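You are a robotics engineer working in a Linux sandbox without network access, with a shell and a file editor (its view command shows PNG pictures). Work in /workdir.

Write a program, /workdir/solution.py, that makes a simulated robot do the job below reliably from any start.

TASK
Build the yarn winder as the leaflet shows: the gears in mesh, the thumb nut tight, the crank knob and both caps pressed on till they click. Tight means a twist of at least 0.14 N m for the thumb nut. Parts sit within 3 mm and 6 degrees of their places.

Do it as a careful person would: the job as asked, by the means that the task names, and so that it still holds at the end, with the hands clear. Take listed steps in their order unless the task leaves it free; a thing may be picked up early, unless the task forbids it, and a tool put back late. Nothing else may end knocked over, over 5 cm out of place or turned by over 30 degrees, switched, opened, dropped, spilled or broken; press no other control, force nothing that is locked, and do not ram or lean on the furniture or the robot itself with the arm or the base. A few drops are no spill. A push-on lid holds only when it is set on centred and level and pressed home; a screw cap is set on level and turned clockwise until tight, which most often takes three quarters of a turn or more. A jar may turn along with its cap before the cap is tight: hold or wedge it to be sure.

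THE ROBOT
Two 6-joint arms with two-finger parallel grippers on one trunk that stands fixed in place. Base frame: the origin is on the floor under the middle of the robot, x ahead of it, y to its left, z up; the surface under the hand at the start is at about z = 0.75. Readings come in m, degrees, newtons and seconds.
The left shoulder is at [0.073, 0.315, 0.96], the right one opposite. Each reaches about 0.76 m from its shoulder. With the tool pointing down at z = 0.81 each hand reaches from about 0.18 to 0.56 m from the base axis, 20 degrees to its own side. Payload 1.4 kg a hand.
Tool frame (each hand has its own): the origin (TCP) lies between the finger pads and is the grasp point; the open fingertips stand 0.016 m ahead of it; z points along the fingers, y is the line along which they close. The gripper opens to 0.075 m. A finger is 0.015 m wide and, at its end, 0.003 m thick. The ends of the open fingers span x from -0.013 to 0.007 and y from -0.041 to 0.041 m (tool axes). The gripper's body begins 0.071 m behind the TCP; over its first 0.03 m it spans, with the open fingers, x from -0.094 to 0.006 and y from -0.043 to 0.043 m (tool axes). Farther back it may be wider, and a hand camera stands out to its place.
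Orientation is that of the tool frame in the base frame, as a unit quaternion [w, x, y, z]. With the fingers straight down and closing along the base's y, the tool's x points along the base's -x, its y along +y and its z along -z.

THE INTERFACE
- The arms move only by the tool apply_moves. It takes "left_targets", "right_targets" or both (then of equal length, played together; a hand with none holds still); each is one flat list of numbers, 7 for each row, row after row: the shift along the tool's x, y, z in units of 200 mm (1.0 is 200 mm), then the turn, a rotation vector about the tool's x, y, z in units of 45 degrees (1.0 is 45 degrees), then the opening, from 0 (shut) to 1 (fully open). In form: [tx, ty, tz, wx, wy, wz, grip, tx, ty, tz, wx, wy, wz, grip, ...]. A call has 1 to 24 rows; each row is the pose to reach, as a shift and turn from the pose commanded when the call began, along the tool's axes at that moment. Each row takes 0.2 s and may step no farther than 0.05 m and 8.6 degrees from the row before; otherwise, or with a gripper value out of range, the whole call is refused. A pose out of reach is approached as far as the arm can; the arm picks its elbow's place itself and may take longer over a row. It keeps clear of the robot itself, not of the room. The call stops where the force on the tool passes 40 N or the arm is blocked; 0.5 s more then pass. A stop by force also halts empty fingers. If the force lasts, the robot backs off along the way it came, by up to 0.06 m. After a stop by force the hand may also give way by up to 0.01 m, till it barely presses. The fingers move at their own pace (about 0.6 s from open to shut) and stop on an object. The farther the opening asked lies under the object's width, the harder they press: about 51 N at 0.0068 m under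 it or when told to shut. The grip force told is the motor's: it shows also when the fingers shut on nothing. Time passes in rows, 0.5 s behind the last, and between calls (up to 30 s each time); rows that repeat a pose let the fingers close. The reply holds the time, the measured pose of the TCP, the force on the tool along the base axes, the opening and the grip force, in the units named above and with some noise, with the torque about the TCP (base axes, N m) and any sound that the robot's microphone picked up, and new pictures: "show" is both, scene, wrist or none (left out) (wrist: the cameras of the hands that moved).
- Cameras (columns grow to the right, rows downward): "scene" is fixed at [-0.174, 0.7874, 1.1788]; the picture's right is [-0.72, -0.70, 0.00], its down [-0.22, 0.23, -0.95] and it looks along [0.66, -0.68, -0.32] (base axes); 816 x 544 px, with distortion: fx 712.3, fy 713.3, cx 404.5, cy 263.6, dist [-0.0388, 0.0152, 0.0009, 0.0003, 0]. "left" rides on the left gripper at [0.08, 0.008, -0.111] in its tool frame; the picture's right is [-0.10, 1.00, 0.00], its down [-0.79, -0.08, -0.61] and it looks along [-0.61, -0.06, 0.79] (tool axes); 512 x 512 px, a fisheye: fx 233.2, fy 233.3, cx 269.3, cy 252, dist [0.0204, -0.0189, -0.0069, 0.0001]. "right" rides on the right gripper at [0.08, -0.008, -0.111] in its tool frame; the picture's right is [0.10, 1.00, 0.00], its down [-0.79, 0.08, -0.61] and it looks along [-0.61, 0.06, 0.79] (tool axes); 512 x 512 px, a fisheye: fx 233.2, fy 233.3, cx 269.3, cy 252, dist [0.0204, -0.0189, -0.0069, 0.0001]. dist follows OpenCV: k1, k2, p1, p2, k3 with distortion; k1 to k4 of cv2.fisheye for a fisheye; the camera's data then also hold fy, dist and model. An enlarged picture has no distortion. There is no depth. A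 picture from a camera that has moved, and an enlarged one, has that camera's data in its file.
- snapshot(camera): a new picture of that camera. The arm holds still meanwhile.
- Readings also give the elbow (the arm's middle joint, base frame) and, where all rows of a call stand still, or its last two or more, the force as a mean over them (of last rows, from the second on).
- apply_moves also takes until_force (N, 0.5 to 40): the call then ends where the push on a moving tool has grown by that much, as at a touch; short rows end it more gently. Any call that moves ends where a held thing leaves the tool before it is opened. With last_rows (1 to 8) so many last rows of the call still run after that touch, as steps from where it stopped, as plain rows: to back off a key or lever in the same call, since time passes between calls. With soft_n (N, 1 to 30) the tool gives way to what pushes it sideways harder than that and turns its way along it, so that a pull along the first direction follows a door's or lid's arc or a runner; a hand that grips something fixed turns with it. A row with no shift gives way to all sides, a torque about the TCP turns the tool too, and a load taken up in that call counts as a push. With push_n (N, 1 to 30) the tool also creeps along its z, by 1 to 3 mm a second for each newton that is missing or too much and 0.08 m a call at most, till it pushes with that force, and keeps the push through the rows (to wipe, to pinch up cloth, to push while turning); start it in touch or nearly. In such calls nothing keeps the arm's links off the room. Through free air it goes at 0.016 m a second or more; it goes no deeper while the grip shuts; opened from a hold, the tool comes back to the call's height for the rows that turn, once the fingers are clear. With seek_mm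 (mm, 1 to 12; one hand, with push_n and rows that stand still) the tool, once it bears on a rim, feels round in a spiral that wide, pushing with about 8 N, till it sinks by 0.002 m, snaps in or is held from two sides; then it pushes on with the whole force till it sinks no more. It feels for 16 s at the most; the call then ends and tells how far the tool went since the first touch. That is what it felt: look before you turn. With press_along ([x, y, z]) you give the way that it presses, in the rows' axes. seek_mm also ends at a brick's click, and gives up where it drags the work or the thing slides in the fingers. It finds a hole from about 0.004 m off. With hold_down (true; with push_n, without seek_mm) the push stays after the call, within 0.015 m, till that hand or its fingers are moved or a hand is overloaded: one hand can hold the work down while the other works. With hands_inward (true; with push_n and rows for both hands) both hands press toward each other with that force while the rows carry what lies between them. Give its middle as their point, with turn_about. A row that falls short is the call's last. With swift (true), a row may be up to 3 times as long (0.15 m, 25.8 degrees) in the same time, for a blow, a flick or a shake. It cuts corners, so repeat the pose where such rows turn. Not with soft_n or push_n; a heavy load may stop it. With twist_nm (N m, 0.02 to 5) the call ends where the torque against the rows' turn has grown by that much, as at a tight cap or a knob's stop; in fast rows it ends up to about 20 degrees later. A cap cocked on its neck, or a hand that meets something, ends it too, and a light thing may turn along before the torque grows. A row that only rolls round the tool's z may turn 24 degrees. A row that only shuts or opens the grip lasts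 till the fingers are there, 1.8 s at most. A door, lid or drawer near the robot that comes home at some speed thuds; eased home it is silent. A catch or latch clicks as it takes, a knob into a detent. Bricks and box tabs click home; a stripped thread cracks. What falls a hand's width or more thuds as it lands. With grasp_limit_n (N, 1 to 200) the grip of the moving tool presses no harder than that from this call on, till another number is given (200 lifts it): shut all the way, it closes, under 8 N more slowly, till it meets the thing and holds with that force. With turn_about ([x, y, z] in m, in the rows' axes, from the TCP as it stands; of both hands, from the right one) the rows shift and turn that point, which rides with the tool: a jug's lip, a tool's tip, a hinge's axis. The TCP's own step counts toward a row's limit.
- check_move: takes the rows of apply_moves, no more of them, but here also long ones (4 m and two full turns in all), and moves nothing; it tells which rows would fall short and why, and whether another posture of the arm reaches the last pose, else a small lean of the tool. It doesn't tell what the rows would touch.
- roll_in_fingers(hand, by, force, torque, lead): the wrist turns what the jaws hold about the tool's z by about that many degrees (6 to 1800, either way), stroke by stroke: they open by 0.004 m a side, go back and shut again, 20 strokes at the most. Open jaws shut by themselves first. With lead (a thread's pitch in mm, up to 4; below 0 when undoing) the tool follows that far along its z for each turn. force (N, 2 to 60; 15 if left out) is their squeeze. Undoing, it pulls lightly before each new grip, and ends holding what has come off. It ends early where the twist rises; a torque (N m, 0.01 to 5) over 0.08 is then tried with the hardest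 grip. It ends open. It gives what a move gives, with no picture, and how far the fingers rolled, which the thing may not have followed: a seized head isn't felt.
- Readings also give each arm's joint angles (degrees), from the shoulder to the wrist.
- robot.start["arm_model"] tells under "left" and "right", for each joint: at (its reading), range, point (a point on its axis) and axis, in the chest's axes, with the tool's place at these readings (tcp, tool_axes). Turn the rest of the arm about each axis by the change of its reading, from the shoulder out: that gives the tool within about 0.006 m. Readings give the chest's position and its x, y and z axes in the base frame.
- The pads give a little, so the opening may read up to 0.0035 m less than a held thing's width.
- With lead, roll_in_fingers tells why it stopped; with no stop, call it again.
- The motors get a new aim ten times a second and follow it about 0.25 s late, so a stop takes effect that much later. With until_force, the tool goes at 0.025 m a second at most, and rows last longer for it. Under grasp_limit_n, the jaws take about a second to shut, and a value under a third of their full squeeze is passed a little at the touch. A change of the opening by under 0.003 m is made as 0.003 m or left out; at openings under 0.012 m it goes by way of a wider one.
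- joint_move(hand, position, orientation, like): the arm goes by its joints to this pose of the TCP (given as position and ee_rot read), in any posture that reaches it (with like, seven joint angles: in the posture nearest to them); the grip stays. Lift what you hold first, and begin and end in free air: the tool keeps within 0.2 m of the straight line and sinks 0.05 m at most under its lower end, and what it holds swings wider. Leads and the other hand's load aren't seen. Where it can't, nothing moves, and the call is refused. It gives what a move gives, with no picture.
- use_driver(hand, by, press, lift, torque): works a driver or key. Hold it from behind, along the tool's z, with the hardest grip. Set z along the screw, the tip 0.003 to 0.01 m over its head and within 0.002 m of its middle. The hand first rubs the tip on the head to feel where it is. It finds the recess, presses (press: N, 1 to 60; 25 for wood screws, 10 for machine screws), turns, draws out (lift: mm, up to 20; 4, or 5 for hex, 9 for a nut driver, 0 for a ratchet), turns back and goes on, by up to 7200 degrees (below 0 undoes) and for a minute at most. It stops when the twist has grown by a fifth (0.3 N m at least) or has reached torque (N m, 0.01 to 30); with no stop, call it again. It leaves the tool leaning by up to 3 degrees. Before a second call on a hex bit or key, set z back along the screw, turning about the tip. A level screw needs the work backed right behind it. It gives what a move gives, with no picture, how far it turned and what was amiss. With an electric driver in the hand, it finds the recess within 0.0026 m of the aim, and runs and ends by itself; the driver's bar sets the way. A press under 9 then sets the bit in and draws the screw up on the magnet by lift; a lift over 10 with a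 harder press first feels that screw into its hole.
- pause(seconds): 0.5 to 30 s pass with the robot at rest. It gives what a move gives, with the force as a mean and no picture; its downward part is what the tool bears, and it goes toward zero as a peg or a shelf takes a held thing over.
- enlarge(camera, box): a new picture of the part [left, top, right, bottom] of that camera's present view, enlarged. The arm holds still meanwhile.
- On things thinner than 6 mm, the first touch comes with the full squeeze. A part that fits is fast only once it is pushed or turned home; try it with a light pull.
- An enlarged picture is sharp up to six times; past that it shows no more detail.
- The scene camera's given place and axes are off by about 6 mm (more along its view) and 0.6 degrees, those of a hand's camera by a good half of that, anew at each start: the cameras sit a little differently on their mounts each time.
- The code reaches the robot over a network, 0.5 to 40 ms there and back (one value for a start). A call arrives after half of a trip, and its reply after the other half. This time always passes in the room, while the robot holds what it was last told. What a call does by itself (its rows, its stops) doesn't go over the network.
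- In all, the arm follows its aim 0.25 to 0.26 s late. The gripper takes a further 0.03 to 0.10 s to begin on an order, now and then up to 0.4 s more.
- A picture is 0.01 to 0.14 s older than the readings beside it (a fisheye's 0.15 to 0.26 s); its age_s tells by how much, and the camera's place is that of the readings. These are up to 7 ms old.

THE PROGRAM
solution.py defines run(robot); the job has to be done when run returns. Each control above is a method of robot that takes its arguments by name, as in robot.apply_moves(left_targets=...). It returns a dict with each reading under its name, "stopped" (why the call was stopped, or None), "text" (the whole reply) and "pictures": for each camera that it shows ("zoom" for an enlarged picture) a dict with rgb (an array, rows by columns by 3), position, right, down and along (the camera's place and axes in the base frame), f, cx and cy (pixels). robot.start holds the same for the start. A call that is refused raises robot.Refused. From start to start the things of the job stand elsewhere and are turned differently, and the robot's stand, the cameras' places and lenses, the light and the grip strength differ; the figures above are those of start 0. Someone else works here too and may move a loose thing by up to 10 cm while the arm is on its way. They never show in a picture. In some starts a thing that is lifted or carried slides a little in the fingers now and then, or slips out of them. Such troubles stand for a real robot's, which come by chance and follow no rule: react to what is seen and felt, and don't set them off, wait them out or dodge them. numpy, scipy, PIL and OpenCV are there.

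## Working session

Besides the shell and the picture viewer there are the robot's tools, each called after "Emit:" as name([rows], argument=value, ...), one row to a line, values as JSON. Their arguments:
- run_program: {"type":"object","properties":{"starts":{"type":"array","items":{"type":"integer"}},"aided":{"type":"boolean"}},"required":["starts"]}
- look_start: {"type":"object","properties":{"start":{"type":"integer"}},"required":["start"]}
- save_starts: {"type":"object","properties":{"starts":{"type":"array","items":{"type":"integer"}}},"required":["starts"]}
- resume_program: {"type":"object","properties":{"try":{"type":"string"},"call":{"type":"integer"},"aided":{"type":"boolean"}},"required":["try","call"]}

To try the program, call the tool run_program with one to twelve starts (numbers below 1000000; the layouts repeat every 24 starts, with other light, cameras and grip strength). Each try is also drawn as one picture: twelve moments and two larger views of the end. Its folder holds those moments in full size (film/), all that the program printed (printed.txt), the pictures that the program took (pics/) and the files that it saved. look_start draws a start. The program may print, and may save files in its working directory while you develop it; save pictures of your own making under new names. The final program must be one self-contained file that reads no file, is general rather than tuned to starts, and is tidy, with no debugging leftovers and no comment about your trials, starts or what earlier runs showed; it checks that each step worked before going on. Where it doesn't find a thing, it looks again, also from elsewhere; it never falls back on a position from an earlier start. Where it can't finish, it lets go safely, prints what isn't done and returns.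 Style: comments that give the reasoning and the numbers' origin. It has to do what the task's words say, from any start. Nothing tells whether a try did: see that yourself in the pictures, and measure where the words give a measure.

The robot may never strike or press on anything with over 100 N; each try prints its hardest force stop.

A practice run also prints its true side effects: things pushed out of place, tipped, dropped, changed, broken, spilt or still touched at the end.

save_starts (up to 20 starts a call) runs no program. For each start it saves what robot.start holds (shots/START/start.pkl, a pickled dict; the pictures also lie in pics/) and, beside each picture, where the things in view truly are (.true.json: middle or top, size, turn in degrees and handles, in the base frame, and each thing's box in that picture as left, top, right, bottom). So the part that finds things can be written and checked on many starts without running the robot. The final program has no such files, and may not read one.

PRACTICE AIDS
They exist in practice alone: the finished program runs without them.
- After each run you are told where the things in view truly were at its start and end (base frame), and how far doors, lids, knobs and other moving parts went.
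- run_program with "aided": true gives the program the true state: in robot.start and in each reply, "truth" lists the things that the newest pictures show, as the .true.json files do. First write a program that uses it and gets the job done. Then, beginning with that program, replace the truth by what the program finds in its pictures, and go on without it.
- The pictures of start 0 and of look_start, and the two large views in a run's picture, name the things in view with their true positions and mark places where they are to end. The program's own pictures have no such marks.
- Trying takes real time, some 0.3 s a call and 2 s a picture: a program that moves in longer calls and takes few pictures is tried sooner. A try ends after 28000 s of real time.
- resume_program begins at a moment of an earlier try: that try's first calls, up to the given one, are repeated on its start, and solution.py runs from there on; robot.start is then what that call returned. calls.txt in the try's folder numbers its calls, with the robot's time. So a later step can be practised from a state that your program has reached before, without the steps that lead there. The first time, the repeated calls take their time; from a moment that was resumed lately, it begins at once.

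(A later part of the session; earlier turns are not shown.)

View /workdir/runs/058_start12005/film.png

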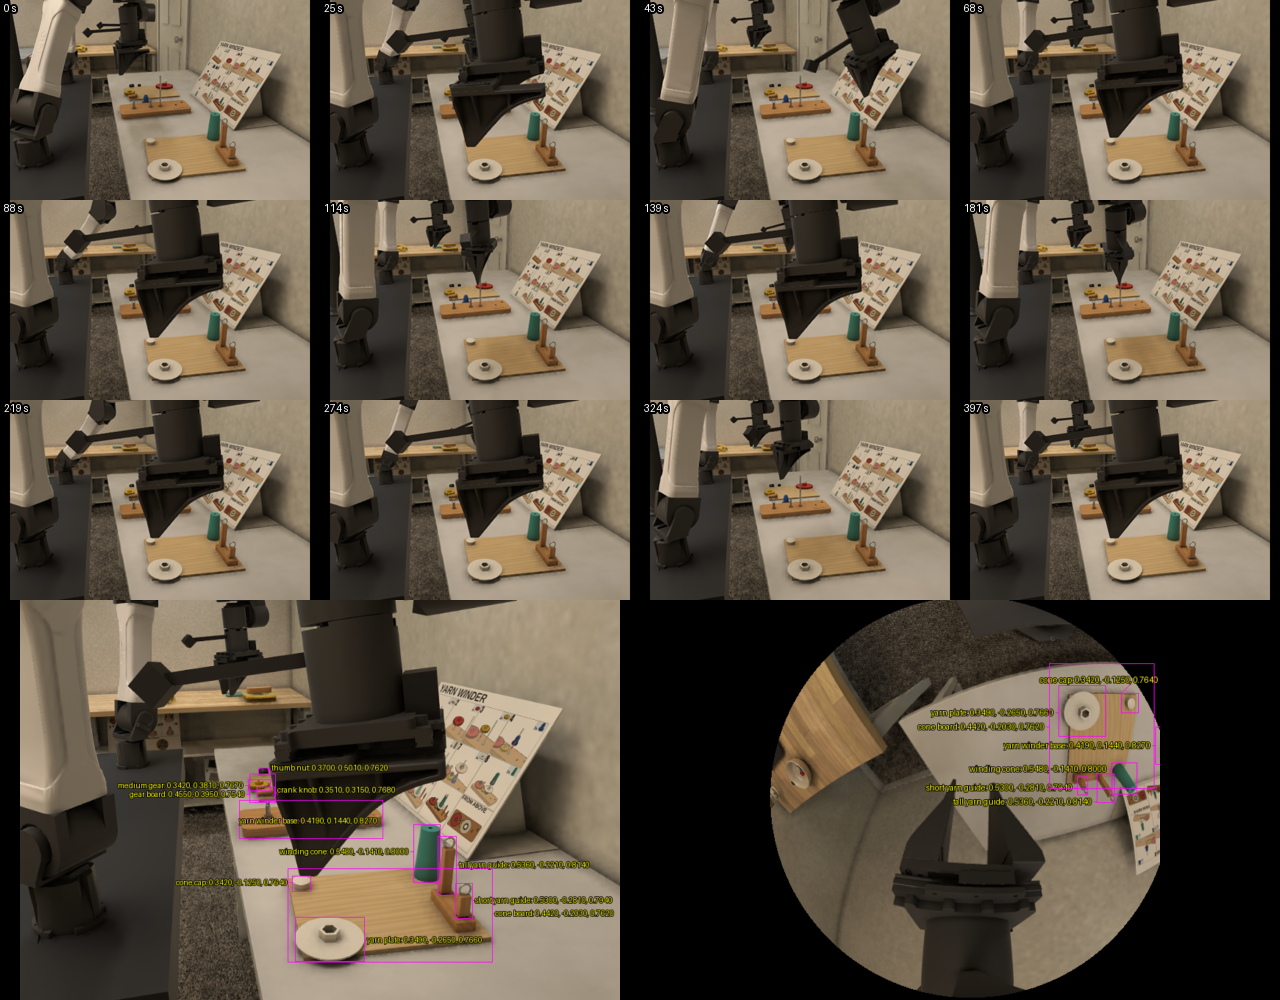

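```bash
cd /workdir && sed -n 72,170p src/i_bench.py; cat src/k_run.py; sed -n 340,460p src/j_job.py
```

```text
            return T @ spin(toward + np.pi + ((toward - yaw_of(mate)) / MATES[part].pitch - .5) * part.pitch)
        return T

    def park(self, arm):
        if norm((arm.tool - station(arm, *PARK))[:3, 3]) > .03:
            arm.travel(station(arm, *PARK), self.obstacles())
        if arm.astray:
            arm.rejoin()

    def move(self, arm, goal):
        """Bring a hand to a pose in free air, with the other one parked."""
        self.park(self.arms[arm.side > 0])
        arm.travel(backed_off(goal, 10 * MM), self.obstacles())
        arm.descend(goal, 10 * MM)

    def tour(self):
        """For each arm, wide pictures of the table from all its stations, which differ from tour to tour."""
        if any(arm.part for arm in self.arms):
            raise Trouble('a hand is not free')
        views, change = [], np.multiply((-.01, .03, .01, 12, -4, 0), (0, 1, -1)[self.tours % 3])
        self.tours += 1
        for arm in self.arms:
            self.park(arm)
        for arm in self.arms:
            arm.grip, own = 0, []
            for where in SURVEY:
                arm.descend(station(arm, *where + change), 10 * MM, step=.035)
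                own.append(arm.snapshot())
            arm.grip = .4
            arm.follow([station(arm, *PARK)], .035, rest=3)
            if not self.fixtures:
                arm.white = np.median([unit(table_colour(view)) for view in own], 0)
            for view in own:
                view.white = arm.white
            views.append(own)
        return views

    def visit(self, spot, count):
        """Bring a hand to that many poses from which its camera sees the spot, each from another side."""
        turns = tool_axes(np.arange(-105, 106, 15)[:, None] * DEG, np.arange(-20, 46, 13) * DEG).reshape(-1, 3, 3)
        tools, obstacles, options = pose(turns, spot - turns @ GAZE), self.obstacles(), []
        for arm in self.arms:
            eyes = (tools @ arm.cal.eye)[:, :3, 3]
            hidden = sum(shape.crossed(apply(inv(T), eyes), apply(inv(T), spot))[0] for shape, T in obstacles)
            costs = pose_costs(arm, tools, 0, obstacles, 20 * MM) + 3 * hidden
            # The arm with many easy poses to choose from should look, and rather the one that is near.
            effort = np.sort(costs)[:30].clip(0, 20).mean() + 2 * norm(arm.tool[:3, 3] - spot)
            options.append((effort, arm, eyes - spot, costs))
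        _, arm, rays, costs = min(options, key=lambda option: option[0])
        arm.grip = 0
        for _ in range(count if costs.min() < np.inf else 0):
            best = costs.argmin()
            self.move(arm, tools[best])
            yield arm
            costs += 5 * ramp(angle_between(rays, rays[best]), 45 * DEG, 0)

    def close_ups(self, spot, part):
        """Enlarged pictures from three sides that take in the part at a spot, whether it stands or lies."""
        middle = np.r_[spot[:2], TABLE + 6 * MM + part.height / 2]
        half = part.shape.radius + 8 * MM
        field = np.r_[cube(middle, half), cube(spot, half)[[0, 1, 3, 4]]]
        return [arm.enlarge(field) for arm in self.visit(middle, 3)]

    def look_around(self, current):
        """Find the fixtures and every part that is not home yet; the current one may be on its peg.
        The first look also calibrates the arms."""
        left, right = self.tour()
        views, again = left + right, bool(self.fixtures)
        if again:
            self.find_fixtures_again(views)
        else:
            fixtures, share = calibrate(self.arms, (left, right))
            say('calibrated', share)  #DBG
            # About 0.9 of the edges fit, unless something was moved meanwhile. Poor light lowers that
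            # for good, so each further tour asks for a little less.
            if share < .87 - .05 * self.tours:
                for arm in self.arms:
                    arm.cal.x = 0 * arm.cal.x
                raise Trouble('the pictures of the table do not agree')
            for arm in self.arms:
                arm.measure_eye()
            self.fixtures = fixtures
        holder = find_holder(views, self.fixtures[2])
        self.furniture = [(PLATFORM, pose()), (LEAFLET, find_leaflet(views)), (HOLDER_BULK, holder)]
        self.places = {part: holder @ T for part, T in HOLDER_SLOTS.items() if part not in self.mounted}
        plan = Plan(views, self.fixtures, self.blinds())
        seated = self.inspect(current, self.seat(current)) if again else None
        if seated is not None:
            self.places[current] = self.base.pose @ seated
        for part in SEARCH_ORDER:
            if part not in self.mounted and (part is not current or seated is None):
                self.find(part, plan.spots(part, [thing for thing in self.blinds(part) if thing[0] is not BASE_BULK]))
        if current not in self.places and current.height > 40 * MM:
            self.search_base(current)

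    def search_base(self, part):
        """Look closely along the base, from the part's seat on. The plan is blind to wood that lies on wood."""
        for x in sorted((-.09, 0, .09), key=lambda x: abs(x - self.seat(part)[0, 3])):
            spot = np.array([x, 0, DECK * MM])
def run(robot):
    """Build as much as can be built, take the hands clear, and tell what is left."""
    job = Job(robot)
    job.build()
    job.withdraw()
    missing = [part.name for part in PARTS if part not in job.mounted]
    print('Not fitted: %s.' % ', '.join(missing) if missing else 'The yarn winder is built.')
            if tight:
                self.fastened.add(NUT)
                return self.let_go(arm)
            arm.set_grip(NUT.widths[0] + JAW_ROOM)
            arm.follow(arm.motors(tool(np.linspace(angle, 0, 20), 4 * MM)))

    def make_room(self, part):
        """A slot close to the robot's own body leaves no room for the hand. In that case draw the
        base lengthwise by its cone, no further than needed and well under the 5 cm that it may move."""
        home, own = self.base.pose, own_costs(part)
        rim = np.vstack([beads((x, -50, 10), (x, 50, 10), 5) for x in (-140, 140)])
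        around = [(fixture.bulk, fixture.pose) for fixture in self.fixtures[1:]] + self.furniture
        around += [(other.bulk, T) for other, T in self.places.items()]
        options = []
        for shift in np.array([0, 20, -20, 30, -30, 40, -40]) * MM:
            self.base.pose = home @ pose(p=shift * EX)
            if not shift or clearances(placed_balls(self.base.pose[None], rim), around)[0, 1:].min() > 3 * MM:
                cost = (own + self.seat_stop(part).putting()).min()
                options.append((cost + 3 * bool(shift) + abs(shift) / .02, shift))
            self.base.pose = home
            if options[0][0] < 4:  # the hand gets in well enough as it is
                return
        shift = min(options)[1] * home[:3, 0]
        if not shift.any():
            return
        say('make room', options)  #DBG
        T, obstacles = home @ self.mounted[CONE], self.obstacles(CONE)
        costs = own_costs(CONE) + sum(Stop(CONE, shifted(T, way), self.arms, obstacles).costs for way in (0, shift))
        # A low hold cannot tip the base. From straight above, the cap would hide the cone.
        arm = self.reach_for(CONE, T, costs + 40 * CONE.holds[..., 2, 3] + 3 * (LEANS < 0)[:, None])[0]
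        arm.set_grip(0)
        start = aim = arm.tool
        for _ in range(2):  # the soft arm trails under the drag
            aim = shifted(aim, shift - (arm.tool - start)[:3, 3] * FLAT)
            arm.glide(aim, step=.004, rest=3)
            say(' dragged', (arm.tool - start)[:3, 3] * 1e3)  #DBG
        self.base.pose = shifted(home, (arm.tool - start)[:3, 3] * FLAT)
        arm.glide(arm.tool, step=.004, rest=2)
        self.let_go(arm)
        self.look_around(part)

    def put_on(self, part):
        """Fetch a part, thread it on its peg and push it down."""
        if part in (KNOB, PLATE):  # the gears may have turned by whole teeth, and with them the pin and the hexagon
            mate = MATES[part]
            T = self.inspect(mate, self.mounted[mate])
            if T is not None:
                self.mounted[mate] = spin(yaw_of(T), self.mounted[mate][:3, 3])
        if part in (LOW, TALL):
            self.make_room(part)
        self.fastened.discard(part)
        arm, seat = self.fetch(part)
        tip, entry = SEATS[part][2:]
        if tip > entry:  # its wide opening passes over the spindle first
            seat = self.line_up(arm, seat, (tip + 8) * MM)
        self.push_home(arm, self.peck(arm, seat))

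    def mount(self, part):
        """Put one part in its place, and make sure that it is there."""
        if part not in self.places or not self.on_peg(part, self.places[part]):
            self.put_on(part)
        if part is NUT and part not in self.fastened:
            self.screw()
        for second in (False, True):
            T = self.inspect(part, level(inv(self.base.pose) @ self.places[part]))
            if T is None or T[2, 2] < UPRIGHT:
                raise Trouble('the %s is not on its peg the right way' % part.name)
            # 3 mm are allowed, and the height is measured to about 0.7 mm.
            if abs((T - self.seat(part))[2, 3]) < 2.3 * MM and (part in self.fastened or part not in CLICKING):
                del self.places[part]
                self.mounted[part] = spin(yaw_of(T), self.seat(part)[:3, 3])
                return
            self.places[part] = self.base.pose @ T
            if part is NUT:
                self.fastened.discard(part)
            elif not second:
                self.press_again(part)
        raise Trouble('the %s does not go home' % part.name)

    def on_peg(self, part, T):
        """Whether a part at that pose is threaded on its peg, so that it stays there without a hand."""
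        off = (T - self.base.pose @ self.seat(part))[:3, 3]
        return norm(off[:2]) < 4 * MM and off[2] < .85 * SEATS[part][3] * MM and T[2, 2] > UPRIGHT

    def put_aside(self, arm, resort):
        """Get rid of a part: on a free spot, else where it came from, else on whatever is below it."""
        part = arm.part
        off = (arm.held - self.base.pose @ self.seat(part))[:3, 3]
        threaded = SEATS[part][2] * MM - off[2] if norm(off[:2]) < .02 else 0
        if resort < 2:
            arm.glide(shifted(arm.tool, (max(threaded, 0) + 15 * MM) * EZ), step=.012)
            offers = [] if resort else [stop.offer(arm) for stop in self.spare_stops(part)]
            cost, T = min(offers, key=lambda offer: offer[0], default=(np.inf, None))
            return self.set_down(arm, T @ inv(arm.hold) if cost < np.inf else arm.origin)
        tools = shifted(arm.tool, -np.outer(np.arange(0, .4, .003), EZ))
        angles, slack = arm.cal.solve(tools)
        balls = np.concatenate([arm.balls(angles, arm.opening), placed_balls(tools @ arm.hold, part.balls)], 1)
        arm.glide(tools[((clearances(balls, self.obstacles()).min(1) < 0) | (slack < 0)).argmax()], step=.012)
        self.let_go(arm)

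    def withdraw(self):
        """Get both hands empty and clear of the work, the busy one first."""
        for arm in sorted(self.arms, key=lambda arm: abs(arm.tool[1, 3]) - bool(arm.part)):
            for resort in range(4):
                try:
                    if arm.part and not self.on_peg(arm.part, arm.held):
                        self.put_aside(arm, resort)
                    elif arm.part or arm.tool[2, 3] < TABLE + .17:
                        self.let_go(arm)
                    self.park(arm)
                    break
                except Exception as trouble:
                    print('While withdrawing the %s hand: %s.' % (arm.name, trouble))

    def build(self):
        """Mount the parts in the leaflet's order. After any mishap, look at the whole table anew."""
        for part in PARTS:
            if part in self.mounted: continue  #DBG
            for attempt in range(ATTEMPTS):
                self.attempt = attempt
                try:
```

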